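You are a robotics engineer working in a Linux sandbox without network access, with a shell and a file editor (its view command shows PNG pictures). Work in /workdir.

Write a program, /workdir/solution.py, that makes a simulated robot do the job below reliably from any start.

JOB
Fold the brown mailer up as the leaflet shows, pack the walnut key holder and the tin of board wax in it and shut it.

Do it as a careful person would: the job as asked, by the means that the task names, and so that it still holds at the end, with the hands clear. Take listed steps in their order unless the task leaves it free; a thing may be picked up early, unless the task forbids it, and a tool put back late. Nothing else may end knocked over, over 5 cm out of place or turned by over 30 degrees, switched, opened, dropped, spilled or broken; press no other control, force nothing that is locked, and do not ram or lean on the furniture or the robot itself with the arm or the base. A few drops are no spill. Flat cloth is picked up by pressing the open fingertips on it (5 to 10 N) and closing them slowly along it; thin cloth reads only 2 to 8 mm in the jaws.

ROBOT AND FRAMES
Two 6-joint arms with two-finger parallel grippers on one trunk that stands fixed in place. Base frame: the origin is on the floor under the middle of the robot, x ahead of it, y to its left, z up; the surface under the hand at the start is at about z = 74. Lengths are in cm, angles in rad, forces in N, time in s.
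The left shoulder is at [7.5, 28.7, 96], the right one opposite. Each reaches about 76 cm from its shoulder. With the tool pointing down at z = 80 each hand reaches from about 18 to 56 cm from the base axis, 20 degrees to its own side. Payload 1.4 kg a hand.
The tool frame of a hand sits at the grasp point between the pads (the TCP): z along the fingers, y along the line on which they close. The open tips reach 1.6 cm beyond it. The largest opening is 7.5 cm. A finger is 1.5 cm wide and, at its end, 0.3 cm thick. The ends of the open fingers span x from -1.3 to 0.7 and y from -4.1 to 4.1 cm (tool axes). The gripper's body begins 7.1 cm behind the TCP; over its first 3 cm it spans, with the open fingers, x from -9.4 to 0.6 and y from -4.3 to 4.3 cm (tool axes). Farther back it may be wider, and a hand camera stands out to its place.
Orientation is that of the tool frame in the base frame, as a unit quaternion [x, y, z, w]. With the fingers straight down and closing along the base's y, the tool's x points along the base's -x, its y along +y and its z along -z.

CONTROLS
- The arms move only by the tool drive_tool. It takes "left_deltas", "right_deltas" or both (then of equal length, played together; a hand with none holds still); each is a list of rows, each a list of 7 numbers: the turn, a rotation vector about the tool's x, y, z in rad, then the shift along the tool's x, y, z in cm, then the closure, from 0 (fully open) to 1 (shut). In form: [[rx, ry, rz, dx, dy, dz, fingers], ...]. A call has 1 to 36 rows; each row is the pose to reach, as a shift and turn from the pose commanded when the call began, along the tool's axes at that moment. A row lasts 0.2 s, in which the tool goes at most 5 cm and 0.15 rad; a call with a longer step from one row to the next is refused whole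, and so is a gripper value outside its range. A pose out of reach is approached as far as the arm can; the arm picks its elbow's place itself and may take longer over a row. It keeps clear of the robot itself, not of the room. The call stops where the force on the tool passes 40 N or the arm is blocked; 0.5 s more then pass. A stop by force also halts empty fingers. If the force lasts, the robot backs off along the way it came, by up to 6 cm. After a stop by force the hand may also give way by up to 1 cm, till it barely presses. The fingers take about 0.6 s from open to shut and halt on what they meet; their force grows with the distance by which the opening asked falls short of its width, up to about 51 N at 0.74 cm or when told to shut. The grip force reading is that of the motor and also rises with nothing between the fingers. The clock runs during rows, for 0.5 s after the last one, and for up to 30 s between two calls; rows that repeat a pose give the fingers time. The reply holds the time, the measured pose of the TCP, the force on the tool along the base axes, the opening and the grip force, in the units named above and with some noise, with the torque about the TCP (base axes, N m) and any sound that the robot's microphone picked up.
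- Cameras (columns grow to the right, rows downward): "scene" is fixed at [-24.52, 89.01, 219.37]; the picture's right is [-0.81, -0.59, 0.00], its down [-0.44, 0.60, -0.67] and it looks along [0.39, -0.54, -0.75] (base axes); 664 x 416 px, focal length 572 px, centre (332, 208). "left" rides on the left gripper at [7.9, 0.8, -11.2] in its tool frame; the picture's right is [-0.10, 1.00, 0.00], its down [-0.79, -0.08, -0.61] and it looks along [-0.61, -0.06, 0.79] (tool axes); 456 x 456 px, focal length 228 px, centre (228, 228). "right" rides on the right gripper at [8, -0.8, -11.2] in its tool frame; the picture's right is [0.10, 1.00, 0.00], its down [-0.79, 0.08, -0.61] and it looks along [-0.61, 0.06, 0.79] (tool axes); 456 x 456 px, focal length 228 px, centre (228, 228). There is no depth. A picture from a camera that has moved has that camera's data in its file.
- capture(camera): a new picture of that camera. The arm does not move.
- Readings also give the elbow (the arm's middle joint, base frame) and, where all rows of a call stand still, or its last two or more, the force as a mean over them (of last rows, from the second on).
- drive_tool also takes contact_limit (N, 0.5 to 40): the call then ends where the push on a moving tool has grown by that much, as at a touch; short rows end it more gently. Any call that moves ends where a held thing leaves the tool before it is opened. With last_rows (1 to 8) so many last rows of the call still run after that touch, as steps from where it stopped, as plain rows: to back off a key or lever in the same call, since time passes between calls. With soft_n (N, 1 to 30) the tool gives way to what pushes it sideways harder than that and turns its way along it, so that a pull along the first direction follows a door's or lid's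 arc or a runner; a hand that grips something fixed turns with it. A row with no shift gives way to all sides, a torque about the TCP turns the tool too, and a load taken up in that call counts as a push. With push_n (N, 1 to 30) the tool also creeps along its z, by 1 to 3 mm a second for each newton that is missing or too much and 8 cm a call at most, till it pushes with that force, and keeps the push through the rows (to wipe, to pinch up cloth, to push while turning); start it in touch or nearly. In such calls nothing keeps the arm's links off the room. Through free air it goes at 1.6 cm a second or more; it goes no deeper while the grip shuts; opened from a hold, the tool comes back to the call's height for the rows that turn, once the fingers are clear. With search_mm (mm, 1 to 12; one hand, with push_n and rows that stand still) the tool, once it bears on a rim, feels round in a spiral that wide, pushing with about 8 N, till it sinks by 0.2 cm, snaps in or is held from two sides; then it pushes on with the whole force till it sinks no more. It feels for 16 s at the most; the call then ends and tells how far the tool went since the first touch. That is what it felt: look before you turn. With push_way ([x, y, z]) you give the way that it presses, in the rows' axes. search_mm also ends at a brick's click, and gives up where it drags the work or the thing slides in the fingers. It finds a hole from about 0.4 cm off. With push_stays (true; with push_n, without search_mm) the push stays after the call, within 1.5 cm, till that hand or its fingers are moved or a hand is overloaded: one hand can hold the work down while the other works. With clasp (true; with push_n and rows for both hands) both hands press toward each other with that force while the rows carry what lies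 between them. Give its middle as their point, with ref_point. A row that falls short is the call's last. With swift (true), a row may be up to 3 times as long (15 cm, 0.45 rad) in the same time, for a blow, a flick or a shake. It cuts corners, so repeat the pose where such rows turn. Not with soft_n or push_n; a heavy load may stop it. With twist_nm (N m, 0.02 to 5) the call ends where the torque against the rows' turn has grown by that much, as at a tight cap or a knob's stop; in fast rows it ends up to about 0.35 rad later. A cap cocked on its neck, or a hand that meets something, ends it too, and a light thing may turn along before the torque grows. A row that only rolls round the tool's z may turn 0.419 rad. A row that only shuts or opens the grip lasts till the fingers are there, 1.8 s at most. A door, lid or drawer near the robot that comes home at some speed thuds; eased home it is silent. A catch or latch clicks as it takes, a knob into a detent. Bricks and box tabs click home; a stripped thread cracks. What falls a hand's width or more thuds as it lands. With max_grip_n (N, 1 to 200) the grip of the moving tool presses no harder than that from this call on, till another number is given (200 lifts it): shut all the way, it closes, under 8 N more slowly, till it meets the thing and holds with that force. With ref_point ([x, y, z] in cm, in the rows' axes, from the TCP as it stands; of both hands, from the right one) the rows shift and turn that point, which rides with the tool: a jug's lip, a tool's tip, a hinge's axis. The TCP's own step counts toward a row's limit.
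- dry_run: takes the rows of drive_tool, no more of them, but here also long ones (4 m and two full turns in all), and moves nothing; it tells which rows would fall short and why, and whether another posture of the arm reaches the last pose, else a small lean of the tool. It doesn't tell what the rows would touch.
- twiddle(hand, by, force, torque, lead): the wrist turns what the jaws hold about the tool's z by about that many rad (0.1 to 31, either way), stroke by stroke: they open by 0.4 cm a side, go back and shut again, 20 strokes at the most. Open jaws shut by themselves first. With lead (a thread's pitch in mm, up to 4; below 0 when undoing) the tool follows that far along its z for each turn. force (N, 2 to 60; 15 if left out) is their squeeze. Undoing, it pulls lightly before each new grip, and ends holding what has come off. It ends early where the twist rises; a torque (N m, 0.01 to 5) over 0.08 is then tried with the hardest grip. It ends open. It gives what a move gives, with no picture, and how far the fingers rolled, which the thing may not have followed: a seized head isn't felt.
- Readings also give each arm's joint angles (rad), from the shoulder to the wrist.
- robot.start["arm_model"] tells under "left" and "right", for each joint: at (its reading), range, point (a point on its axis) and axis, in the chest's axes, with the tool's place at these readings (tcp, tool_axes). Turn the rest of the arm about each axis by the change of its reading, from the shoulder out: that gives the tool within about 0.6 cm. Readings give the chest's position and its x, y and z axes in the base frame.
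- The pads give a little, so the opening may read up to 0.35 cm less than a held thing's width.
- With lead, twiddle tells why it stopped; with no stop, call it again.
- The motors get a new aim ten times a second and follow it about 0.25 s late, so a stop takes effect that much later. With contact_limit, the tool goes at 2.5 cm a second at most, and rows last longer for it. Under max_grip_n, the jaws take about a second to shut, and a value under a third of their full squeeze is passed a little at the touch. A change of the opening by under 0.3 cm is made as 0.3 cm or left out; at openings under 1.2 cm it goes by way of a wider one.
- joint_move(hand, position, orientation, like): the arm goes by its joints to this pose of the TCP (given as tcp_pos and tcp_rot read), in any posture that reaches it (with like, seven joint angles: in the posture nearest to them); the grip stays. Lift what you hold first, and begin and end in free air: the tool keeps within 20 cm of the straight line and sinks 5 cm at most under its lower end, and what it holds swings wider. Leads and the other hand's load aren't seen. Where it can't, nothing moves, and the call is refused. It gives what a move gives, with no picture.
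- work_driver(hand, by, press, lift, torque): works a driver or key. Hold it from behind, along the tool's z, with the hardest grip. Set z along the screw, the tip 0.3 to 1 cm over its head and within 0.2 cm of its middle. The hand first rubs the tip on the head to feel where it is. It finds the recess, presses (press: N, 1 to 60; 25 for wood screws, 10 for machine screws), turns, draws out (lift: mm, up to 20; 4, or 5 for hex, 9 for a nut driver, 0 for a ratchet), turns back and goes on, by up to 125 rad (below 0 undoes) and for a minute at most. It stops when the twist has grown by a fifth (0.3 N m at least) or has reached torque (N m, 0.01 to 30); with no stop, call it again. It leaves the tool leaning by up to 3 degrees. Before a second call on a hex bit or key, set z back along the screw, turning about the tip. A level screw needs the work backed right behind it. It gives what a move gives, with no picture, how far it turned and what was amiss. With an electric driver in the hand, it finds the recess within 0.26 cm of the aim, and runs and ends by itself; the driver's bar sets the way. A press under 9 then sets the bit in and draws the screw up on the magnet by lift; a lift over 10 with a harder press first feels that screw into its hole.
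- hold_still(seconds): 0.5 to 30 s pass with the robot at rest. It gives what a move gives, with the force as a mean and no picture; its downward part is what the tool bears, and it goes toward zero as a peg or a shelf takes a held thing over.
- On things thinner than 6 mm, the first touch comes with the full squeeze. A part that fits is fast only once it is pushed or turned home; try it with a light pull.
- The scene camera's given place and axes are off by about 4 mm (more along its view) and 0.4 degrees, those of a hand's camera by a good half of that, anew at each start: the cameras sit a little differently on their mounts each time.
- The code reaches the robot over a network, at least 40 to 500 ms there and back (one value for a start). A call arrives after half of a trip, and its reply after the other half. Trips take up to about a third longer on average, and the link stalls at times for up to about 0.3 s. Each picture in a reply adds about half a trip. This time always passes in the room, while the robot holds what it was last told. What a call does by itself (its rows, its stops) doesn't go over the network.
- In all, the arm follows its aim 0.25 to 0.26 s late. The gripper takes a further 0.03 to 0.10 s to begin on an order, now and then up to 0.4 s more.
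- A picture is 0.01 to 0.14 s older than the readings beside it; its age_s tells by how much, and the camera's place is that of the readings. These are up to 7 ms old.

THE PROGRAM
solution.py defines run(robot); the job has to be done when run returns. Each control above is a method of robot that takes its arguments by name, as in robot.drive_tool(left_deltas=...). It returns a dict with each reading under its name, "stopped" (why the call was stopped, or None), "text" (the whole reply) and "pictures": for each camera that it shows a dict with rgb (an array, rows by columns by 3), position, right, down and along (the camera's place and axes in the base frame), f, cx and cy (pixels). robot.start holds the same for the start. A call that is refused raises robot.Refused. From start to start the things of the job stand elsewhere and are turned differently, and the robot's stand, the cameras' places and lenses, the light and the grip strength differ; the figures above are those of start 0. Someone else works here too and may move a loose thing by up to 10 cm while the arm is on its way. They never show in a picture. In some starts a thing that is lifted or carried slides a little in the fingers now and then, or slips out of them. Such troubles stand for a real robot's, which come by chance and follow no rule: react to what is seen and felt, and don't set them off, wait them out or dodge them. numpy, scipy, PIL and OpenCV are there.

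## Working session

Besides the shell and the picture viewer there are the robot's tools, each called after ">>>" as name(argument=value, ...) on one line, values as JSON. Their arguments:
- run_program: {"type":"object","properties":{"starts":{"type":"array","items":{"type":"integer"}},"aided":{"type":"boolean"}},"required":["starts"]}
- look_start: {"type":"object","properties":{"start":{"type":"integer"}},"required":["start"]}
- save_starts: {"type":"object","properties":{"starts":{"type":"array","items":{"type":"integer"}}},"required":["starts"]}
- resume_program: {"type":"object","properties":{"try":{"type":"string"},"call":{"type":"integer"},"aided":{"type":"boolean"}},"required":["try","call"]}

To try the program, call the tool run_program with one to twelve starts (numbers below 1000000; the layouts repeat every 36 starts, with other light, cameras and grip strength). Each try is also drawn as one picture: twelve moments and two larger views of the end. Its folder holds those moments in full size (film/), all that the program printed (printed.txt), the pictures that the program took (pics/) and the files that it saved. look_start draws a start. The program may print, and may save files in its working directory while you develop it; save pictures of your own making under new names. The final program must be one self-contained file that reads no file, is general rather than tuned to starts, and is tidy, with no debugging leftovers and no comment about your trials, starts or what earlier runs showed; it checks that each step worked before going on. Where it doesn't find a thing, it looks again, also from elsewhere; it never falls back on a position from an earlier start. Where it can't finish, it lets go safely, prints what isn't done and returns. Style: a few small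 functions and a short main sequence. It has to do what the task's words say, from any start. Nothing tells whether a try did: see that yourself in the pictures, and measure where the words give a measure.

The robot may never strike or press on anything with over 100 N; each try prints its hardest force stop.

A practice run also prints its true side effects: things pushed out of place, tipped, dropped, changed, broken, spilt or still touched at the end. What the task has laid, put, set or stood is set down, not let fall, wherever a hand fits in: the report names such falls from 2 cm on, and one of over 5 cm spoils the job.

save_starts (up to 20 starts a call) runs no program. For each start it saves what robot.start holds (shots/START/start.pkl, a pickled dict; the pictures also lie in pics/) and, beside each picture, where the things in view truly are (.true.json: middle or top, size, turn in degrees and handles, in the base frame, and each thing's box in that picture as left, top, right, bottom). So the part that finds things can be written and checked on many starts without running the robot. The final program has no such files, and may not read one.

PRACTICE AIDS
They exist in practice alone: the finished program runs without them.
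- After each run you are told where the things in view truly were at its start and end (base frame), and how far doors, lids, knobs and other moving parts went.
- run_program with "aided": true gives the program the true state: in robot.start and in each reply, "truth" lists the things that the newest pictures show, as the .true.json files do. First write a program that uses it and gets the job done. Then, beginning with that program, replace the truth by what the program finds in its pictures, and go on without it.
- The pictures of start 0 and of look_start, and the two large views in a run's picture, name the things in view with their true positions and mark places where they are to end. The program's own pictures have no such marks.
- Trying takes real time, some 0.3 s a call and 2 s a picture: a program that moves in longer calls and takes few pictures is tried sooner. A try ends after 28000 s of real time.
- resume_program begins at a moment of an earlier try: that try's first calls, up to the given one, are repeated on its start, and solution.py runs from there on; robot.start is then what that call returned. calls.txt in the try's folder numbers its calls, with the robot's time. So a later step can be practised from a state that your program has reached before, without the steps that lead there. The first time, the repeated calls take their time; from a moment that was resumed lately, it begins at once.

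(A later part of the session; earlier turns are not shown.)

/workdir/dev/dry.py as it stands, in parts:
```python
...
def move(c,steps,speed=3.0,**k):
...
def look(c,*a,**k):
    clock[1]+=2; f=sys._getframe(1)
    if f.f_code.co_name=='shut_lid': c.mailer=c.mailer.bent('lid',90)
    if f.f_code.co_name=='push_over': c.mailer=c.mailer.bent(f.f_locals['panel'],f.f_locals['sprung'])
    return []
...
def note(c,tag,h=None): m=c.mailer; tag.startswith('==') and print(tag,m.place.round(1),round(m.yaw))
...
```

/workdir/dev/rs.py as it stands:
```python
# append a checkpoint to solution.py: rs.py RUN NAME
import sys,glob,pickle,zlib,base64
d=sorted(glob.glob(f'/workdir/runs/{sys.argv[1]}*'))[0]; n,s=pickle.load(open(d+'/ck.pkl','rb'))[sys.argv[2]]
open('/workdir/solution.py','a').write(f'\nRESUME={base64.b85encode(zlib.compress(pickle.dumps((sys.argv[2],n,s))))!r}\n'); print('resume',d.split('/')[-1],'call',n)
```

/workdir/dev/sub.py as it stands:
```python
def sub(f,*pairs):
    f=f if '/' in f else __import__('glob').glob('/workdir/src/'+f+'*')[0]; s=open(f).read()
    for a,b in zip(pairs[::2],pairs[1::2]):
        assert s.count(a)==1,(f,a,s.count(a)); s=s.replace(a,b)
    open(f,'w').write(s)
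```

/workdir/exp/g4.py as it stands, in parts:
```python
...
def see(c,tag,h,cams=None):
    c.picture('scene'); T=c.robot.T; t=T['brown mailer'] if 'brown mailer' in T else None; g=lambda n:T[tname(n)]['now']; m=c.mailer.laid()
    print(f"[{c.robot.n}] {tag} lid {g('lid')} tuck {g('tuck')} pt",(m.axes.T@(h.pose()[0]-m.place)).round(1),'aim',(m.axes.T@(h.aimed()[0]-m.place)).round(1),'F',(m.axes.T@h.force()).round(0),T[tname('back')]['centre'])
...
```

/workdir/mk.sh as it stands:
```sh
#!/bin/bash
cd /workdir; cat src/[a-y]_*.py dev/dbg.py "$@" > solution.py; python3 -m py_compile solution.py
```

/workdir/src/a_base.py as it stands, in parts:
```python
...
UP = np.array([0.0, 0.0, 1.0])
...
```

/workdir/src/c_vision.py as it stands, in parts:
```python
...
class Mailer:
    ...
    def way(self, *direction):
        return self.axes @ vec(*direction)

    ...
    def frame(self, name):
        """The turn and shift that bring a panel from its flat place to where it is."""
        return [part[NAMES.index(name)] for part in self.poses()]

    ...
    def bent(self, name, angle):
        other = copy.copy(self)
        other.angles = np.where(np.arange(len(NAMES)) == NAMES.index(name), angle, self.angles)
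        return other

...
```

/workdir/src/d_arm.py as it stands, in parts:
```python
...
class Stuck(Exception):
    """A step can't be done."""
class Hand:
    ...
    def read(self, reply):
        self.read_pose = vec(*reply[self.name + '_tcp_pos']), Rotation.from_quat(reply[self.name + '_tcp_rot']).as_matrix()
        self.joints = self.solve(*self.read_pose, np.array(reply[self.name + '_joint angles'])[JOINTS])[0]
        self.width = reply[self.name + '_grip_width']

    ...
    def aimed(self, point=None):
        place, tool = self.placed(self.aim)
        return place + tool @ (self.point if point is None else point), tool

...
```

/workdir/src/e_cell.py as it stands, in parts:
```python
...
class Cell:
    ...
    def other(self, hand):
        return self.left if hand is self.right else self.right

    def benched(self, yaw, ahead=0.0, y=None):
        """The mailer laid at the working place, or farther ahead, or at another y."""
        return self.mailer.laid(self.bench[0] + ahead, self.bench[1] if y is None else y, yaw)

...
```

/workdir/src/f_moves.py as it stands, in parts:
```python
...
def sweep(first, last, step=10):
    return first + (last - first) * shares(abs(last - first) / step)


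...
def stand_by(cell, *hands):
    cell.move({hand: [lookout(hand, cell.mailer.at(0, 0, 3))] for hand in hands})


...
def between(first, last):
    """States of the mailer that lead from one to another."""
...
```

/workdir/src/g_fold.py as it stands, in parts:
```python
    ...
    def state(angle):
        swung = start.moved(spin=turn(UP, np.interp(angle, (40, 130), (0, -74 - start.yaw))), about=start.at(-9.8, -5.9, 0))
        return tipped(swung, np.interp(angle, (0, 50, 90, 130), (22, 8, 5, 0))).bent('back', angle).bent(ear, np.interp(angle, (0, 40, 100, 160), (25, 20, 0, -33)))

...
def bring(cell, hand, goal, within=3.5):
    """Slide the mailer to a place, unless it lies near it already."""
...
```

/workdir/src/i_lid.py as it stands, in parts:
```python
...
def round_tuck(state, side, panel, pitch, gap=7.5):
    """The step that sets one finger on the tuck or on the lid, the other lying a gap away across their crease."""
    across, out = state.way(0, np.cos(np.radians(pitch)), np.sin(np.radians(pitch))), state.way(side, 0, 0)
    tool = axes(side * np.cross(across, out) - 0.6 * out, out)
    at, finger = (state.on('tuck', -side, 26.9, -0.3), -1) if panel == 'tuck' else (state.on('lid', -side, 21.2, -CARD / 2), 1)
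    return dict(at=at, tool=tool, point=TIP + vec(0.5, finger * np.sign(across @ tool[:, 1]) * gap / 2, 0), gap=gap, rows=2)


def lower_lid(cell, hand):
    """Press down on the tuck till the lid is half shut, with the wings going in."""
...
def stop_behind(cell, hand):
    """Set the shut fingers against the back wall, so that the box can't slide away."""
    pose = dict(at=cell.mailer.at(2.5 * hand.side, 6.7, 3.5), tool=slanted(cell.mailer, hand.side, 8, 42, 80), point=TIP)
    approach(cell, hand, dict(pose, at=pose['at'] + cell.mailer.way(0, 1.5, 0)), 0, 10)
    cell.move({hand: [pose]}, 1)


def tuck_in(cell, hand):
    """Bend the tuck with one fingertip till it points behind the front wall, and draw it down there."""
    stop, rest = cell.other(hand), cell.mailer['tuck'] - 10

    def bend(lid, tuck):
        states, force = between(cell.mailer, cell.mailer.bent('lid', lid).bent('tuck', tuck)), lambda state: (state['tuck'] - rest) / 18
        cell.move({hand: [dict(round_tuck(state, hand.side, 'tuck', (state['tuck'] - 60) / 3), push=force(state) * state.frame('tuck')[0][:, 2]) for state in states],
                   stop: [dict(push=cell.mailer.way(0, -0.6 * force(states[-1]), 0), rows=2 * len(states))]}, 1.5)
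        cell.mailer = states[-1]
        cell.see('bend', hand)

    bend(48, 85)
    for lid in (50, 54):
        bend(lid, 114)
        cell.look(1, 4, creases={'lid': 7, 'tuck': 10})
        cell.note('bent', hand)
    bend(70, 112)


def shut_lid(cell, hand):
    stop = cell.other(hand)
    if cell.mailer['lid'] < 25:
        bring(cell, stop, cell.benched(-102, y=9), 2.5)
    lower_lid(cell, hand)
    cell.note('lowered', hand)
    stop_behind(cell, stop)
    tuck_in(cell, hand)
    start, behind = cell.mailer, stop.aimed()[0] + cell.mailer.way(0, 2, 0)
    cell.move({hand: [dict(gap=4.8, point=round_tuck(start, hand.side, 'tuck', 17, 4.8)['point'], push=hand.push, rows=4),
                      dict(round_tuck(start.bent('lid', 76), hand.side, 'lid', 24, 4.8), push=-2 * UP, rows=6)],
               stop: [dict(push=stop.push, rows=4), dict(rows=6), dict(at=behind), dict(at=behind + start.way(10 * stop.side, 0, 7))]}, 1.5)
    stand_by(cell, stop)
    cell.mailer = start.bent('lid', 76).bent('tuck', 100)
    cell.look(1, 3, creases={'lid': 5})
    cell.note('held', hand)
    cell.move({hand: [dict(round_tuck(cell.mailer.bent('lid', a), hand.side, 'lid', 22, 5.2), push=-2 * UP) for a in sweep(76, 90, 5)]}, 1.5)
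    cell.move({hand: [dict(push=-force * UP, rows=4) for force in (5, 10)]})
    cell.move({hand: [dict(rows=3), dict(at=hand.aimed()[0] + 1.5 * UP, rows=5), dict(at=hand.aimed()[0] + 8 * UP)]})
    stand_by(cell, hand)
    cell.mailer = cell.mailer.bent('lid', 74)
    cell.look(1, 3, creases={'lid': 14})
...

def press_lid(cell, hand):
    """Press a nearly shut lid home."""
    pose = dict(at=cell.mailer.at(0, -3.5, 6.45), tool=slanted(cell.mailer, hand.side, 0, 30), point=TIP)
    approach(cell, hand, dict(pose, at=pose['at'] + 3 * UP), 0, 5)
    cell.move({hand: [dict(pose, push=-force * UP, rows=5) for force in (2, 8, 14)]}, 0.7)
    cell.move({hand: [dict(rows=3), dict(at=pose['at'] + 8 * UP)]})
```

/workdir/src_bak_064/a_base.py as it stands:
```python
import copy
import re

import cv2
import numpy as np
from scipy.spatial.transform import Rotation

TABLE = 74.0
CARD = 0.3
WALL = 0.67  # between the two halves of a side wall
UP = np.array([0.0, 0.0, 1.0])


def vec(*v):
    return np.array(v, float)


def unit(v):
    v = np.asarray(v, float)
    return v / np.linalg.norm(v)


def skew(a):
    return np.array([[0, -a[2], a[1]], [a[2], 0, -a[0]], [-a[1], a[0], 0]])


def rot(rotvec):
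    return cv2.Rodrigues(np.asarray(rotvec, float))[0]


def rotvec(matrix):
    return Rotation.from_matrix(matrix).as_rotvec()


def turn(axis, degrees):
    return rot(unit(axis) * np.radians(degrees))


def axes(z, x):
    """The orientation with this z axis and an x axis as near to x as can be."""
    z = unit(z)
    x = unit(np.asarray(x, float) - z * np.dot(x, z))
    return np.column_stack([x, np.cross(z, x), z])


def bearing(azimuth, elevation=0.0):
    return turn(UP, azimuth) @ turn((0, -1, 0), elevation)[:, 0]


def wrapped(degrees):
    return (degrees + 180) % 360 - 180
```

View /workdir/view/a.png

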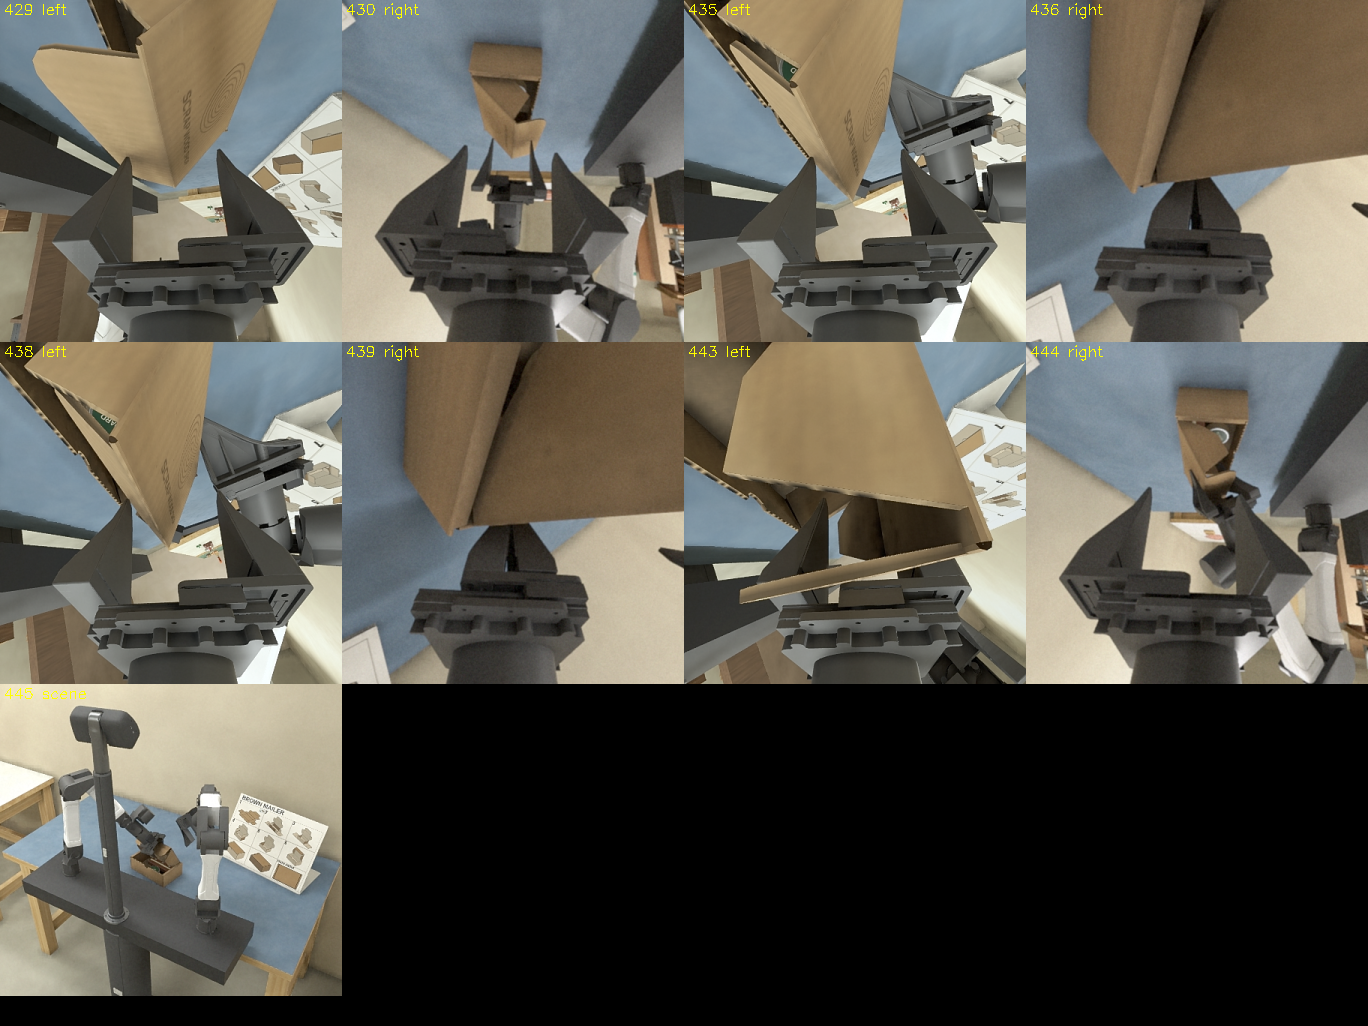

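```bash
cd /workdir && python3 - <<'EOF'
exec(open('dev/sub.py').read())
s=open('src/i_lid.py').read()
a,b=s.index('def tuck_in'),s.index('def press_lid')
new='''def tuck_in(cell, hand):
    """Bend the tuck with one fingertip till it points behind the front wall, and take the lid down with the other."""
    stop, rest = cell.other(hand), cell.mailer['tuck'] - 10

    def step(state):
        pose = round_tuck(state, hand.side, 'tuck', (state['tuck'] - 60) / 3, np.interp(state['tuck'], (70, 112), (7.5, 5)))
        return dict(pose, push=(state['tuck'] - rest) / 18 * state.frame('tuck')[0][:, 2])

    def bend(lid, tuck):
        states = between(cell.mailer, cell.mailer.bent('lid', lid).bent('tuck', tuck))
        cell.move({hand: [step(state) for state in states], stop: [dict(push=cell.mailer.way(0, (rest - tuck) / 30, 0), rows=2 * len(states))]}, 1.5)
        cell.mailer = states[-1]
        cell.see('bend', hand)

    bend(48, 85)
    for lid in (50, 54):
        bend(lid, 114)
        cell.look(1, 4, creases={'lid': 10, 'tuck': 15})
        cell.note('bent', hand)
        if cell.mailer['lid'] < 32:
            raise Stuck('the finger has slipped off the tuck')
    bend(70, 112)


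def shut_lid(cell, hand):
    stop = cell.other(hand)
    if cell.mailer['lid'] < 25:
        bring(cell, stop, cell.benched(-102, y=9), 2.5)
    lower_lid(cell, hand)
    cell.note('lowered', hand)
    stop_behind(cell, stop)
    tuck_in(cell, hand)
    start, behind = cell.mailer, stop.aimed()[0] + cell.mailer.way(0, 2, 0)
    cell.move({hand: [dict(round_tuck(start.bent('lid', 76), hand.side, 'lid', 24, 5), push=-2 * UP, rows=6)],
               stop: [dict(rows=6), dict(at=behind), dict(at=behind + start.way(10 * stop.side, 0, 7))]}, 1.5)
    stand_by(cell, stop)
    cell.mailer = start.bent('lid', 66).bent('tuck', 103)
    cell.look(1, 3, creases={'lid': 18})
    cell.note('held', hand)
    if cell.mailer['lid'] < 45:
        raise Stuck('the finger has slipped off the tuck')
    cell.move({hand: [dict(round_tuck(cell.mailer.bent('lid', a), hand.side, 'lid', 22, 5), push=-2 * UP) for a in sweep(76, 90, 5)]}, 1.5)
    cell.move({hand: [dict(push=-force * UP, rows=4) for force in (5, 10)]})
    cell.move({hand: [dict(rows=3), dict(at=hand.aimed()[0] + 1.5 * UP, rows=5), dict(at=hand.aimed()[0] + 8 * UP)]})
    stand_by(cell, hand)
    cell.mailer = cell.mailer.bent('lid', 74)
    cell.look(1, 3, creases={'lid': 14})
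    if cell.mailer['lid'] < 68:
        cell.mailer = cell.mailer.bent('tuck', 50)
        raise Stuck('the tuck has not gone in')


'''
open('src/i_lid.py','w').write(s[:a]+new+s[b:])
EOF
cat exp/g4.py | cut -c1-330; ./mk.sh exp/g4.py && python3 dev/rs.py 094_start33 fold_tuck_l 2>&1 | tail -1
```

```text
LOUD=True
def see(c,tag,h,cams=None):
    c.picture('scene'); T=c.robot.T; t=T['brown mailer'] if 'brown mailer' in T else None; g=lambda n:T[tname(n)]['now']; m=c.mailer.laid()
    print(f"[{c.robot.n}] {tag} lid {g('lid')} tuck {g('tuck')} pt",(m.axes.T@(h.pose()[0]-m.place)).round(1),'aim',(m.axes.T@(h.aimed()[0]-m.place)).round(1),'F',(m.axes.T@h.force()).round(0),T[tname('back')]['centre'])
Cell.see=see
_sl=shut_lid; N=[0]
def shut_lid(c,h):
    N[0]+=1
    if N[0]>1: raise Enough
    _sl(c,h)
resume 094_start33 call 427
```

>>> resume_program(try="094_start33", call=427, aided=true)

```text
start 33: the program ran to its end; ended at 897 s after 32 calls; force stops 0; side effects: none; picture: runs/104_start33/film.png
truly, at the start (base frame, cm): brown mailer middle [36.1, 10.6, 74.1], turned -107.0 degrees; walnut key holder middle [45.8, 49.0, 74.9], turned 167.0 degrees; brown mailer inside top [36.5, 10.5, 74.3], turned -107.0 degrees; tin of board wax middle [23.8, -29.0, 74.9], turned 170.0 degrees; brown mailer right wall top middle [31.2, -5.2, 74.1], turned to 0.0 degrees (shut 90.0, open 0.0); brown mailer right inner wall middle [30.2, -8.4, 74.1], turned to 0.0 degrees (shut 90.0, open 0.0); brown mailer right outer wall middle [32.3, -1.8, 74.1], turned to -0.0 degrees (shut 90.0, open 0.0); brown mailer right back ear middle [41.1, -3.6, 74.1], turned to 0.0 degrees (shut 90.0, open 0.0); brown mailer right front ear middle [24.0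, 1.6, 74.1], turned to -0.0 degrees (shut 90.0, open 0.0); brown mailer right lid wing middle [50.1, -5.2, 74.1], turned to 0.0 degrees (shut 90.0, open 0.0); brown mailer back wall middle [44.7, 7.9, 74.1], turned to -0.0 degrees (shut 90.0, open 0.0); brown mailer front wall middle [27.4, 13.2, 74.1], turned to 0.0 degrees (shut 90.0, open 0.0); brown mailer lid middle [53.2, 5.3, 74.1], turned to -0.0 degrees (shut 90.0, open 0.0); brown mailer tuck flap middle [61.4, 2.8, 74.1], turned to -0.0 degrees (shut 90.0, open 0.0); brown mailer left back ear middle [48.1, 19.6, 74.1], turned to 0.0 degrees (shut 90.0, open 0.0); brown mailer left outer wall middle [39.9, 23.0, 74.1], turned to -0.0 degrees (shut 90.0, open 0.0)
truly, at the end (base frame, cm): brown mailer middle [35.1, 10.4, 74.1], turned -102.0 degrees; walnut key holder middle [38.4, 9.9, 75.2], turned 78.0 degrees; brown mailer inside top [35.5, 10.3, 74.3], turned -102.0 degrees; tin of board wax middle [33.3, 10.5, 75.2], turned 109.0 degrees; brown mailer left lid wing middle [37.1, 18.6, 83.3], turned to 95.2 degrees (shut 90.0, open 0.0); brown mailer right lid wing middle [33.5, 2.0, 83.3], turned to 95.5 degrees (shut 90.0, open 0.0); brown mailer tuck flap middle [31.0, 11.3, 87.6], turned to 79.2 degrees (shut 90.0, open 0.0); brown mailer left wall top middle [37.1, 19.7, 80.4], turned to 92.2 degrees (shut 90.0, open 0.0); brown mailer right wall top middle [33.1, 1.1, 80.4], turned to 93.3 degrees (shut 90.0, open 0.0); brown mailer right outer wall middle [33.0, 0.7, 77.3], turned to 89.6 degrees (shut 90.0, open 0.0); brown mailer left outer wall middle [37.2, 20.0, 77.3], turned to 89.6 degrees (shut 90.0, open 0.0); brown mailer left inner wall middle [37.0, 19.3, 77.3], turned to 87.2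 degrees (shut 90.0, open 0.0); brown mailer right inner wall middle [33.2, 1.4, 77.3], turned to 86.0 degrees (shut 90.0, open 0.0); brown mailer lid middle [37.1, 10.0, 84.8], turned to 40.5 degrees (shut 90.0, open 0.0); brown mailer front wall middle [29.3, 11.6, 77.3], turned to 89.5 degrees (shut 90.0, open 0.0); brown mailer back wall middle [40.8, 9.1, 77.3], turned to 91.0 degrees (shut 90.0, open 0.0)
truly, parts that move: brown mailer right wall top turns from 90 (shut) to 0 (open) degrees: 0 at the start, 0 to 98.2 on the way, 93.3 at the end; brown mailer right inner wall turns from 90 (shut) to 0 (open) degrees: 0 at the start, 0 to 111.3 on the way, 86 at the end; brown mailer right outer wall turns from 90 (shut) to 0 (open) degrees: -0 at the start, -0.1 to 90 on the way, 89.6 at the end; brown mailer right back ear turns from 90 (shut) to 0 (open) degrees: 0 at the start, -10.9 to 148.6 on the way, 89.5 at the end; brown mailer right front ear turns from 90 (shut) to 0 (open) degrees: -0 at the start, -74.6 to 150.1 on the way, 89.5 at the end; brown mailer right lid wing turns from 90 (shut) to 0 (open) degrees: 0 at the start, 0 to 172 on the way, 95.5 at the end; brown mailer back wall turns from 90 (shut) to 0 (open) degrees: -0 at the start, -0.3 to 148.1 on the way, 91 at the end; brown mailer front wall turns from 90 (shut) to 0 (open) degrees: 0 at the start, 0 to 160.2 on the way, 89.5 at the end
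[430] lowered: [39.4  8.6  0.1] -102 t0 true [39.4  8.1  0.1] -103 t0 q[280   0] lid=44/44 tuck=63/64 Rw=88/96 Lw=92/95 | tip [ 1.4 -1.7 13.8] F [ 1. -0. -2.] w 7.5
[434] bend lid 47.1 tuck 77.1 pt [ 1.  -5.5 11.9] aim [ 1.1 -5.4 11.7] F [ 1.  2. -4.] [45.1, 6.8, 77.3]
[436] bend lid 45.5 tuck 110.1 pt [ 1.  -3.9 10.9] aim [ 1.1 -4.2 10.4] F [ 2.  5. -5.] [45.1, 6.8, 77.3]
[439] bent: [39.5  8.9  0.1] -102 t1 true [39.4  8.1  0.1] -103 t0 q[349  56] lid=43/46 tuck=106/110 Rw=88/96 Lw=92/95 | tip [ 1.5 -1.8 11.9] F [ 2.  5. -5.] w 5.06
[441] bend lid 43.5 tuck 118.8 pt [ 1.2 -3.6 10.1] aim [ 1.1 -4.8  9.2] F [ 2.  4. -7.] [45.1, 6.8, 77.3]
[443] bent: [39.5  8.9  0.1] -102 t1 true [39.4  8.1  0.1] -103 t0 q[121   5] lid=42/43 tuck=118/119 Rw=89/96 Lw=93/95 | tip [ 1.5 -1.5 11.2] F [ 2.  4. -7.] w 5.05
[445] bend lid 33.9 tuck 129.0 pt [ 1.9 -1.8  8.7] aim [ 1.1 -5.3  6.4] F [ 2.  2. -6.] [45.0, 6.8, 77.3]
[450] held: [36.6 10.1 -0.1] -102 t0 true [36.2  9.2  0.1] -102 t0 q[376  56] lid=45/42 tuck=107/130 Rw=90/96 Lw=92/95 | tip [ 2.3 -0.2  9.6] F [ 1.  0. -6.] w 5.03
[452] TROUBLE stopped in row 10 (left hand): the arm was blocked; the commanded pose is now the measured one ['shut_lid:1807', 'shut_lid:1589', 'move:654']
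[459] == shut_lid_l: [35.2 11.   0.1] -102 t0 true [35.1 10.4  0.1] -102 t0 q[311  25] lid=42/40 tuck=107/79 Rw=90/96 Lw=93/95
```

```bash
cd /workdir && python3 - <<'EOF'
exec(open('dev/sub.py').read())
s=open('src/i_lid.py').read()
a,b=s.index('def tuck_in'),s.index('def shut_lid')
new='''def tuck_in(cell, hand):
    """Bend the tuck between the fingers till it points behind the front wall, and take the lid down with it."""
    stop, rest = cell.other(hand), cell.mailer['tuck'] - 10

    def step(state):
        pose = round_tuck(state, hand.side, 'tuck', state['lid'] + state['tuck'] / 2 - 92, 0.5 + 6.6 * np.cos(np.radians(state['tuck'] / 2)))
        return dict(pose, push=(state['tuck'] - rest) / 18 * state.frame('tuck')[0][:, 2])

    def bend(lid, tuck):
        states = between(cell.mailer, cell.mailer.bent('lid', lid).bent('tuck', tuck))
        cell.move({hand: [step(state) for state in states], stop: [dict(push=cell.mailer.way(0, (rest - tuck) / 30, 0), rows=2 * len(states))]}, 1.5)
        cell.mailer = states[-1]
        cell.see('bend', hand)

    bend(46, 85)
    for lid in (48, 52, 52):
        bend(lid, 116)
        cell.look(1, 4, creases={'lid': 10, 'tuck': 15})
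        cell.note('bent', hand)
        if cell.mailer['lid'] < 32:
            raise Stuck('the finger has slipped off the tuck')
        if lid > 50 and cell.mailer['tuck'] > 108:
            break
        rest -= max(112 - cell.mailer['tuck'], 0)
    bend(70, 114)


'''
open('src/i_lid.py','w').write(s[:a]+new+s[b:])
sub('i_',"hand.side, 'lid', 24, 5), push","hand.side, 'lid', 30, 4.5), push","hand.side, 'lid', 22, 5), push","hand.side, 'lid', 26, 4.5), push")
EOF
./mk.sh exp/g4.py && python3 dev/rs.py 094_start33 fold_tuck_l 2>&1 | tail -1
```

```text
resume 094_start33 call 427
```

>>> resume_program(try="094_start33", call=427, aided=true)

```text
start 33: the program ran to its end; ended at 913 s after 37 calls; force stops 0; side effects: none; picture: runs/105_start33/film.png
truly, at the start (base frame, cm): brown mailer middle [36.1, 10.6, 74.1], turned -107.0 degrees; walnut key holder middle [45.8, 49.0, 74.9], turned 167.0 degrees; brown mailer inside top [36.5, 10.5, 74.3], turned -107.0 degrees; tin of board wax middle [23.8, -29.0, 74.9], turned 170.0 degrees; brown mailer right wall top middle [31.2, -5.2, 74.1], turned to 0.0 degrees (shut 90.0, open 0.0); brown mailer right inner wall middle [30.2, -8.4, 74.1], turned to 0.0 degrees (shut 90.0, open 0.0); brown mailer right outer wall middle [32.3, -1.8, 74.1], turned to -0.0 degrees (shut 90.0, open 0.0); brown mailer right back ear middle [41.1, -3.6, 74.1], turned to 0.0 degrees (shut 90.0, open 0.0); brown mailer right front ear middle [24.0, 1.6, 74.1], turned to -0.0 degrees (shut 90.0, open 0.0); brown mailer right lid wing middle [50.1, -5.2, 74.1], turned to 0.0 degrees (shut 90.0, open 0.0); brown mailer back wall middle [44.7, 7.9, 74.1], turned to -0.0 degrees (shut 90.0, open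 0.0); brown mailer front wall middle [27.4, 13.2, 74.1], turned to 0.0 degrees (shut 90.0, open 0.0); brown mailer lid middle [53.2, 5.3, 74.1], turned to -0.0 degrees (shut 90.0, open 0.0); brown mailer tuck flap middle [61.4, 2.8, 74.1], turned to -0.0 degrees (shut 90.0, open 0.0); brown mailer left back ear middle [48.1, 19.6, 74.1], turned to 0.0 degrees (shut 90.0, open 0.0); brown mailer left outer wall middle [39.9, 23.0, 74.1], turned to -0.0 degrees (shut 90.0, open 0.0)
truly, at the end (base frame, cm): brown mailer right wall top middle [36.1, -1.0, 80.4], turned to 93.3 degrees (shut 90.0, open 0.0); brown mailer left wall top middle [40.6, 17.5, 80.4], turned to 92.2 degrees (shut 90.0, open 0.0); brown mailer right outer wall middle [36.0, -1.3, 77.3], turned to 89.6 degrees (shut 90.0, open 0.0); brown mailer right lid wing middle [36.4, 0.0, 77.9], turned to 95.7 degrees (shut 90.0, open 0.0); brown mailer right inner wall middle [36.2, -0.6, 77.3], turned to 86.0 degrees (shut 90.0, open 0.0); brown mailer left lid wing middle [40.4, 16.5, 77.9], turned to 95.3 degrees (shut 90.0, open 0.0); brown mailer left outer wall middle [40.7, 17.9, 77.3], turned to 89.6 degrees (shut 90.0, open 0.0); brown mailer left inner wall middle [40.5, 17.2, 77.3], turned to 87.2 degrees (shut 90.0, open 0.0); brown mailer lid middle [38.4, 8.3, 80.2], turned to 91.1 degrees (shut 90.0, open 0.0); brown mailer front wall middle [32.6, 9.7, 77.3], turned to 89.2 degrees (shut 90.0, open 0.0); brown mailer back wall middle [44.0, 6.9, 77.3], turned to 91.2 degrees (shut 90.0, open 0.0); mailer leaflet middle [65.9, -31.5, 87.3], turned -102.0 degrees
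truly, parts that move: brown mailer right wall top turns from 90 (shut) to 0 (open) degrees: 0 at the start, 0 to 93.4 on the way, 93.3 at the end; brown mailer right inner wall turns from 90 (shut) to 0 (open) degrees: 0 at the start, 0 to 86 on the way, 86 at the end; brown mailer right outer wall turns from 90 (shut) to 0 (open) degrees: -0 at the start, -0 to 89.6 on the way, 89.6 at the end; brown mailer right back ear turns from 90 (shut) to 0 (open) degrees: 0 at the start, 0 to 0 on the way, 0 at the end; brown mailer right front ear turns from 90 (shut) to 0 (open) degrees: -0 at the start, -0 to 89.5 on the way, 89.5 at the end; brown mailer right lid wing turns from 90 (shut) to 0 (open) degrees: 0 at the start, 0 to 96 on the way, 95.7 at the end; brown mailer back wall turns from 90 (shut) to 0 (open) degrees: -0 at the start, -0 to 91.2 on the way, 91.2 at the end; brown mailer front wall turns from 90 (shut) to 0 (open) degrees: 0 at the start, 0 to 91.2 on the way, 89.2 at the end
[430] lowered: [39.4  8.6  0.1] -102 t0 true [39.4  8.1  0.1] -103 t0 q[280   0] lid=43/43 tuck=64/65 Rw=88/96 Lw=92/95 | tip [ 1.5 -1.8 13.8] F [ 1. -0. -2.] w 7.5
[434] bend lid 46.8 tuck 72.5 pt [ 1.1 -5.3 12.3] aim [ 1.1 -5.2 12.1] F [ 1.  1. -4.] [45.1, 6.8, 77.3]
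[436] bend lid 47.5 tuck 105.3 pt [ 1.  -4.  11.1] aim [ 1.1 -4.  10.7] F [ 2.  5. -6.] [45.1, 6.8, 77.3]
[438] bent: [39.7  8.8  0.2] -102 t1 true [39.5  8.1  0.1] -103 t0 q[122   7] lid=49/48 tuck=103/105 Rw=88/96 Lw=92/95 | tip [ 1.4 -2.3 11.8] F [ 2.  5. -6.] w 4.01
[440] bend lid 46.2 tuck 118.6 pt [ 1.2 -3.5 10.9] aim [ 1.2 -4.3 10. ] F [ 2.  5. -5.] [45.2, 6.8, 77.3]
[442] bent: [39.4  8.9  0.1] -102 t1 true [39.5  8.1  0.1] -103 t0 q[114   6] lid=46/46 tuck=119/119 Rw=88/96 Lw=92/95 | tip [ 1.5 -1.4 11.9] F [ 2.  5. -5.] w 4.05
[444] bend lid 40.0 tuck 135.4 pt [ 1.5 -2.   9.4] aim [ 1.1 -5.   6.7] F [ 3.  7. -8.] [45.1, 6.8, 77.3]
[448] held: [38.7  9.2  0.1] -104 t1 true [38.4  8.5  0.1] -104 t0 q[283  32] lid=84/65 tuck=103/108 Rw=88/96 Lw=92/95 | tip [ 2.  -3.4  8.6] F [ 1. -1. -3.] w 4.49
[457] == shut_lid_l: [38.4  8.8  0.1] -103 t0 true [38.3  8.3  0.1] -104 t0 q[373   0] lid=72/73 tuck=103/103 Rw=88/96 Lw=92/95
[464] == press_lid_l: [38.5  8.8  0.1] -103 t0 true [38.3  8.3  0.1] -104 t0 q[393   0] tuck=103/88 Rw=88/96 Lw=92/95
DONE
```

```bash
cd /workdir && ls && wc -l src/*.py dev/dbg.py && cat mk.sh && cat src/a_base.py src/j_job.py dev/dbg.py
```

```text
__pycache__
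dev
exp
mk.sh
pics
runs
shots
solution.py
src
src_bak_064
start0
view
   57 src/a_base.py
   94 src/b_model.py
  204 src/c_vision.py
   59 src/c_wares.py
  194 src/d_arm.py
  213 src/e_cell.py
  171 src/f_moves.py
  374 src/g_fold.py
  111 src/h_pack.py
  130 src/i_lid.py
   97 src/j_job.py
   96 dev/dbg.py
 1800 total
#!/bin/bash
cd /workdir; cat src/[a-y]_*.py dev/dbg.py "$@" > solution.py; python3 -m py_compile solution.py
import copy
import re
from collections import Counter
from contextlib import suppress
from itertools import product

import cv2
import numpy as np
from scipy.spatial.transform import Rotation

TABLE = 74.0
CARD = 0.3
WALL = 0.67  # between the two halves of a side wall
MIDDLE = 6.0  # the y at which both hands work well over the box
UP = np.array([0.0, 0.0, 1.0])


def vec(*v):
    return np.array(v, float)


def unit(v):
    v = np.asarray(v, float)
    return v / np.linalg.norm(v)


def skew(a):
    return np.array([[0, -a[2], a[1]], [a[2], 0, -a[0]], [-a[1], a[0], 0]])


def rot(rotvec):
    return cv2.Rodrigues(np.asarray(rotvec, float))[0]


def rotvec(matrix):
    return Rotation.from_matrix(matrix).as_rotvec()


def turn(axis, degrees):
    return rot(unit(axis) * np.radians(degrees))


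def axes(z, x):
    """The orientation with this z axis and an x axis as near to x as can be."""
    z = unit(z)
    x = unit(np.asarray(x, float) - z * np.dot(x, z))
    return np.column_stack([x, np.cross(z, x), z])


def bearing(azimuth, elevation=0.0):
    return turn(UP, azimuth) @ turn((0, -1, 0), elevation)[:, 0]


def wrapped(degrees):
    return (degrees + 180) % 360 - 180


def survey(cell):
    """Find the blank, learn the arms' errors from several views of it, and choose a working place with room."""
    cell.move({hand: [overview(hand, 28, 28)] for hand in cell.hands.values()})
    views = [cell.picture(camera) for camera in (*cell.hands, 'scene')]
    for view in views[:2]:
        cell.find_fingertips(view)
    cell.search(views)
    cell.note('found')
    middle = np.clip(cell.mailer.at(0, 3, 0)[1], -4, 12)
    for x, y, z, yaw, lean in ((36, 20, 94, 0, 20), (35, 14, 86, 50, 25), (39, 16, 88, -45, 30), (30, 18, 84, 0, 10)):
        cell.move({hand: [dict(at=vec(x, middle - hand.side * y, z), tool=turn((0, -1, 0), lean) @ turn((hand.side, 0, 0), 0.6 * lean) @ upright(180 + hand.side * yaw, 0))]
                   for hand in cell.hands.values()})
        views += cell.look(0.1, 0.3, 0.02)
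        for view in views[-2:]:
            if view.camera != 'scene':
                cell.find_fingertips(view)
    for view in views:
        view.eye, view.axes, _ = view.locate()
    cell.table = TableMap(views, cell.mailer)
    x = max(40, cell.table.edge + 10.5)
    cell.bench = vec(x, next((y for y in range(8, 18, 2) if cell.table.room_at(x + 7, y - 8) > 21), 18))
    for item in cell.wares.values():
        any(map(item.spotted, views))


def withdraw(cell, doubts):
    """Set down and let go of whatever is held, draw both hands back and see how the mailer lies."""
    for hand in cell.hands.values():
        with suppress(Stuck):
            if hand.load:
                put(cell, hand, hand.load.origin)
            elif hand.hold:
                carry(cell, between(cell.mailer, cell.mailer.laid()))
    for hand in cell.hands.values():
        at = hand.pose(TIP)[0]
        with suppress(Stuck):
            if hand.hold or at[2] < TABLE + 10 or np.linalg.norm(at - cell.mailer.at(0, 3, 12)) < 15:
                let_go(cell, hand, hand.width + 3 if hand.hold else hand.gap)
    stand_by(cell, *cell.hands.values())
    for hand in cell.hands.values():
        if hand.adrift:
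            cell.anchor(hand)
    cell.mailer = cell.mailer.laid()
    wings = {('wing', side): 9 for side in (1, -1) if cell.mailer['lid'] < 25}
    cell.look(1.5, 5, 0.1, {'back': 3, 'lid': 3, **wings, **doubts})


def steps_left(cell):
    """The steps that the mailer still calls for, in their order: the function, its hand and the creases that it bends."""
    mailer, loose = cell.mailer, [hand for hand in cell.hands.values() if not locked(cell, hand)]
    if max(mailer[ear, side] for ear, side in product(('front ear', 'back ear'), (1, -1))) < 45:
        if mailer['front'] < 8:
            yield from ((park, hand, []) for hand, item in cell.wares.items() if item.place is None or in_the_way(cell, item))
        if mailer['front'] < 55:
            yield fold_front, cell.left, ['front']
        if mailer['back'] < 62:
            yield fold_back, cell.left, ['back', ('back ear', -1), 'front']
        if mailer['front'] < 84:
            yield stand_front, cell.right, ['front']
    for hand in loose:
        ears = [('back ear', hand.side), ('front ear', hand.side)]
        if min(mailer[ear] for ear in ears) < 66:
            yield turn_ears_in, hand, ears
    yield from ((fold_side, hand, [('outer', hand.side), ('top', hand.side), ('inner', hand.side), 'back']) for hand in loose)
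    yield from ((pack, hand, []) for hand, item in cell.wares.items() if not item.packed)
    if mailer['lid'] < 25:
        yield from ((fold_wing, hand, [('wing', hand.side), 'lid']) for hand in (cell.right, cell.left) if mailer['wing', hand.side] < 70)
        if mailer['tuck'] < 35:
            yield fold_tuck, cell.left, ['tuck', 'lid']
    if mailer['lid'] < 68:
        yield shut_lid, cell.left, ['lid']
    if mailer['lid'] < 87:
        yield press_lid, cell.left, ['lid']


def attempt(cell, step, hand, creases):
    """Try a step. Whatever comes of it, end with the hands clear and the mailer seen."""
    doubt = 7
    try:
        step(cell, hand)
    except (Stuck, cell.robot.Refused) as trouble:
        doubt = 30
        cell.told(trouble)
    for _ in range(3):
        with suppress(Stuck, cell.robot.Refused):
            return withdraw(cell, dict.fromkeys(creases, doubt))
        doubt = 30
    raise Stuck('the mailer is lost from sight')


def work(cell):
    tries = Counter()
    while step := next(steps_left(cell), None):
        tries[step[:2]] += 1
        if tries[step[:2]] > 4:
            raise Stuck(f'{step[0].__name__.replace("_", " ")} fails')
        attempt(cell, *step)
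import pickle,builtins
NOTES=[]
def print(*a):
    line=' '.join(map(str,a)); NOTES.append(line)
    if 'DRY' in globals() or 'LOUD' in globals(): builtins.print(line)
    elif 'TROUBLE' in line or 'DONE' in line: builtins.print(line[:170])
np.set_printoptions(precision=2, suppress=True, linewidth=200)
DOWN=axes([0,0,-1],[-1,0,0])
class Log:
    def __init__(s,robot): s.r=robot; s.start=robot.start; s.Refused=robot.Refused; s.L=[('start',{},robot.start)]; s.T={}; s.n=0; s.take(robot.start)
    def take(s,r):
        for t in r.get('truth',[]): s.T[t['name']]=t
    def __getattr__(s,n):
        def f(**k):
            r=getattr(s.r,n)(**k); s.n+=1; r['n']=s.n; s.L.append((n,k,r))
            if n=='capture': s.take(r)
            else: [print('   SOUND',s.n,l[:150]) for l in r['text'].split('\n') if re.search('sound|hear|click|thud',l.lower())]
            return r
        return f
    def note(s,*a): s.L.append(('note',a,None))
    def save(s): open('notes.txt','w').write('\n'.join(NOTES)+'\n'); pickle.dump(s.L,open('log.pkl','wb')); pickle.dump(CK,open('ck.pkl','wb')); pickle.dump(FITS,open('fits.pkl','wb')); pickle.dump(LOOKS,open('looks.pkl','wb'))
def tname(n):
    if n=='floor': return 'brown mailer'
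    if isinstance(n,str): return 'brown mailer '+dict(front='front wall',back='back wall',lid='lid',tuck='tuck flap')[n]
    return 'brown mailer '+('right ' if n[1]>0 else 'left ')+{'outer':'outer wall','top':'wall top','inner':'inner wall','wing':'lid wing'}.get(n[0],n[0])
def short(n): return n if isinstance(n,str) else ('R' if n[1]>0 else 'L')+''.join(w[0] for w in n[0].split())
def true_angles(T): return np.array([0]+[T.get(tname(n),{}).get('now',0) for n in NAMES[1:]])
def true_mailer(T):
    t=T['brown mailer']; m=Mailer(*t['centre'][:2],t['yaw']); m.angles=true_angles(T); return m
def angs(a): return ' '.join(f'{short(n)}={x:.0f}' for n,x in zip(NAMES,a) if abs(x)>1)
def yaw_of(m): return np.degrees(np.arctan2(m.axes[1,0],m.axes[0,0]))
def note(c,tag,h=None):
    m=c.mailer; T=c.robot.T; t=T.get('brown mailer',dict(centre=[0,0,74],yaw=0,tilt=0)); ta=true_angles(T)
    s=f"[{c.robot.n}] {tag}: {(m.place-[0,0,74]).round(1)} {m.yaw:.0f} t{np.degrees(np.arccos(m.axes[2,2].clip(-1,1))):.0f} true {(np.array(t['centre'])-[0,0,74]).round(1)} {t['yaw']:.0f} t{t['tilt']} q{getattr(c,'verdict',vec(0,0)).astype(int)} "
    s+=' '.join(f'{short(n)}={x:.0f}/{y:.0f}' for n,x,y in zip(NAMES,m.angles,ta) if abs(x-y)>6 or abs(y)>15 and abs(y-90)>4 and n[0] not in('top','inner'))
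    if h: s+=f" | tip {(m.axes.T@(h.pose(TIP)[0]-m.place)).round(1)} F {(m.axes.T@h.force()).round(0)} w {h.width}"
    print(s)
Cell.note=note
SEE=False
def see(c,tag,h,cams=None):
    if 'DRY' in globals() or not SEE: return
    for n in cams or [h.name]: c.picture(n)
    T=c.robot.T; a=true_angles(T); m=c.mailer.laid(); t=T['brown mailer']
    print(f"[{c.robot.n}] {tag}",' '.join(f'{short(n)}={y:.0f}' for n,y in zip(NAMES,a) if abs(y)>3 and (isinstance(n,str) or n[1]==h.side)),'w',h.width,'tip',(m.axes.T@(h.pose(TIP)[0]-m.place)).round(1),'F',(m.axes.T@h.force()).round(0),t['centre'],t['yaw'])
Cell.see=see
def told(c,what,item=None):
    if item: print('  ',what,item,item.place[:2].round(1),round(item.yaw),[(t['centre'],t['yaw']) for n,t in c.robot.T.items() if item.name in n])
    else:
        import traceback; print(f'[{c.robot.n}] TROUBLE',str(what)[:150],[f'{f.name}:{f.lineno}' for f in traceback.extract_tb(what.__traceback__)][1:])
Cell.told=told
CK={}; FITS=[]; RESUME=None
def freeze(o): return {k:None if k=='load' else v for k,v in vars(o).items()}
def ck(c,name):
    d={k:v for k,v in vars(c).items() if k not in('robot','hands','left','right','mailer','wares','table')}
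    CK[name]=(c.robot.n,pickle.dumps(dict(cell=d,mailer=c.mailer and freeze(c.mailer),left=freeze(c.left),right=freeze(c.right),T={n:{k:v for k,v in t.items() if k in('centre','yaw','tilt','now')} for n,t in c.robot.T.items()},
        wares=[{k:v for k,v in vars(it).items() if k!='coloured'} for it in c.wares.values()],table=c.table and (c.table.edge,c.table.room[::10,::10].clip(0,40).astype(np.uint8)))))
def thaw(cls,d): o=cls.__new__(cls); vars(o).update(d); return o
_fit=Cell.fit
def _logfit(c,views,*a,**k):
    before=copy.copy(c.mailer); r=_fit(c,views,*a,**k)
    FITS.append(dict(n=c.robot.n,before=freeze(before),after=freeze(c.mailer),views=[(v.n,v.camera,v.eye,v.axes) for v in views],T=dict(c.robot.T),r=r)); return r
Cell.fit=_logfit
LOOKS=[]; _look=Cell.look
def _loglook(c,*a,**k):
    import sys; ck(c,'_'); LOOKS.append((*CK.pop('_'),a,k,sys._getframe(1).f_code.co_name,sys._getframe(2).f_code.co_name)); return _look(c,*a,**k)
Cell.look=_loglook
def revive(d,robot):
    d=pickle.loads(d); c=thaw(Cell,d['cell']); c.robot=robot; robot.T=d['T']; c.mailer=thaw(Mailer,d['mailer']); c.left,c.right=thaw(Hand,d['left']),thaw(Hand,d['right']); c.hands=dict(left=c.left,right=c.right)
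    c.wares=dict(zip(c.hands.values(),wares())); [vars(it).update(v) for it,v in zip(c.wares.values(),d['wares'])]
    c.table=d['table'] and thaw(TableMap,dict(edge=d['table'][0],room=cv2.resize(d['table'][1].astype(np.float32),TOP_VIEW.shape[1::-1])))
    [vars(h).setdefault(k,0) for h in c.hands.values() for k in("adrift",)]; vars(c).setdefault('fast',[]); vars(c).setdefault('clicked',False)
    [c.fasten(*[(n,h.side) for n in('outer','top','inner','front ear','back ear')]) for h in c.hands.values() if vars(h).pop('clicks',0)]; return c
_pic=Cell.picture
def _logpic(c,cam): v=_pic(c,cam); v.n=c.robot.n; return v
Cell.picture=_logpic
_attempt=attempt; UNTIL=None
class Enough(Exception): pass
def attempt(c,step,hand,creases):
    name=step.__name__+'_'+hand.name[0]
    if UNTIL and name.startswith(UNTIL): raise Enough
    _attempt(c,step,hand,creases); c.note('== '+name)
    while name in CK: name+='+'
    ck(c,name)
def run(robot):
    robot=Log(robot)
    try:
        if RESUME:
            import base64,zlib; name,robot.n,d=pickle.loads(zlib.decompress(base64.b85decode(RESUME))); c=revive(d,robot)
        else:
            c=Cell(robot); survey(c); c.note('== survey'); print('edge',round(c.table.edge,1),'bench',c.bench); [it.place is None or c.told('at',it) for it in c.wares.values()]; ck(c,'survey')
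        work(c); print('DONE')
    except Enough: pass
    except Stuck as e:
        c.told(e)
        if 'DRY' not in globals(): [c.picture(n) for n in('left','right','scene')]; c.note('end')
    finally: robot.save()
```

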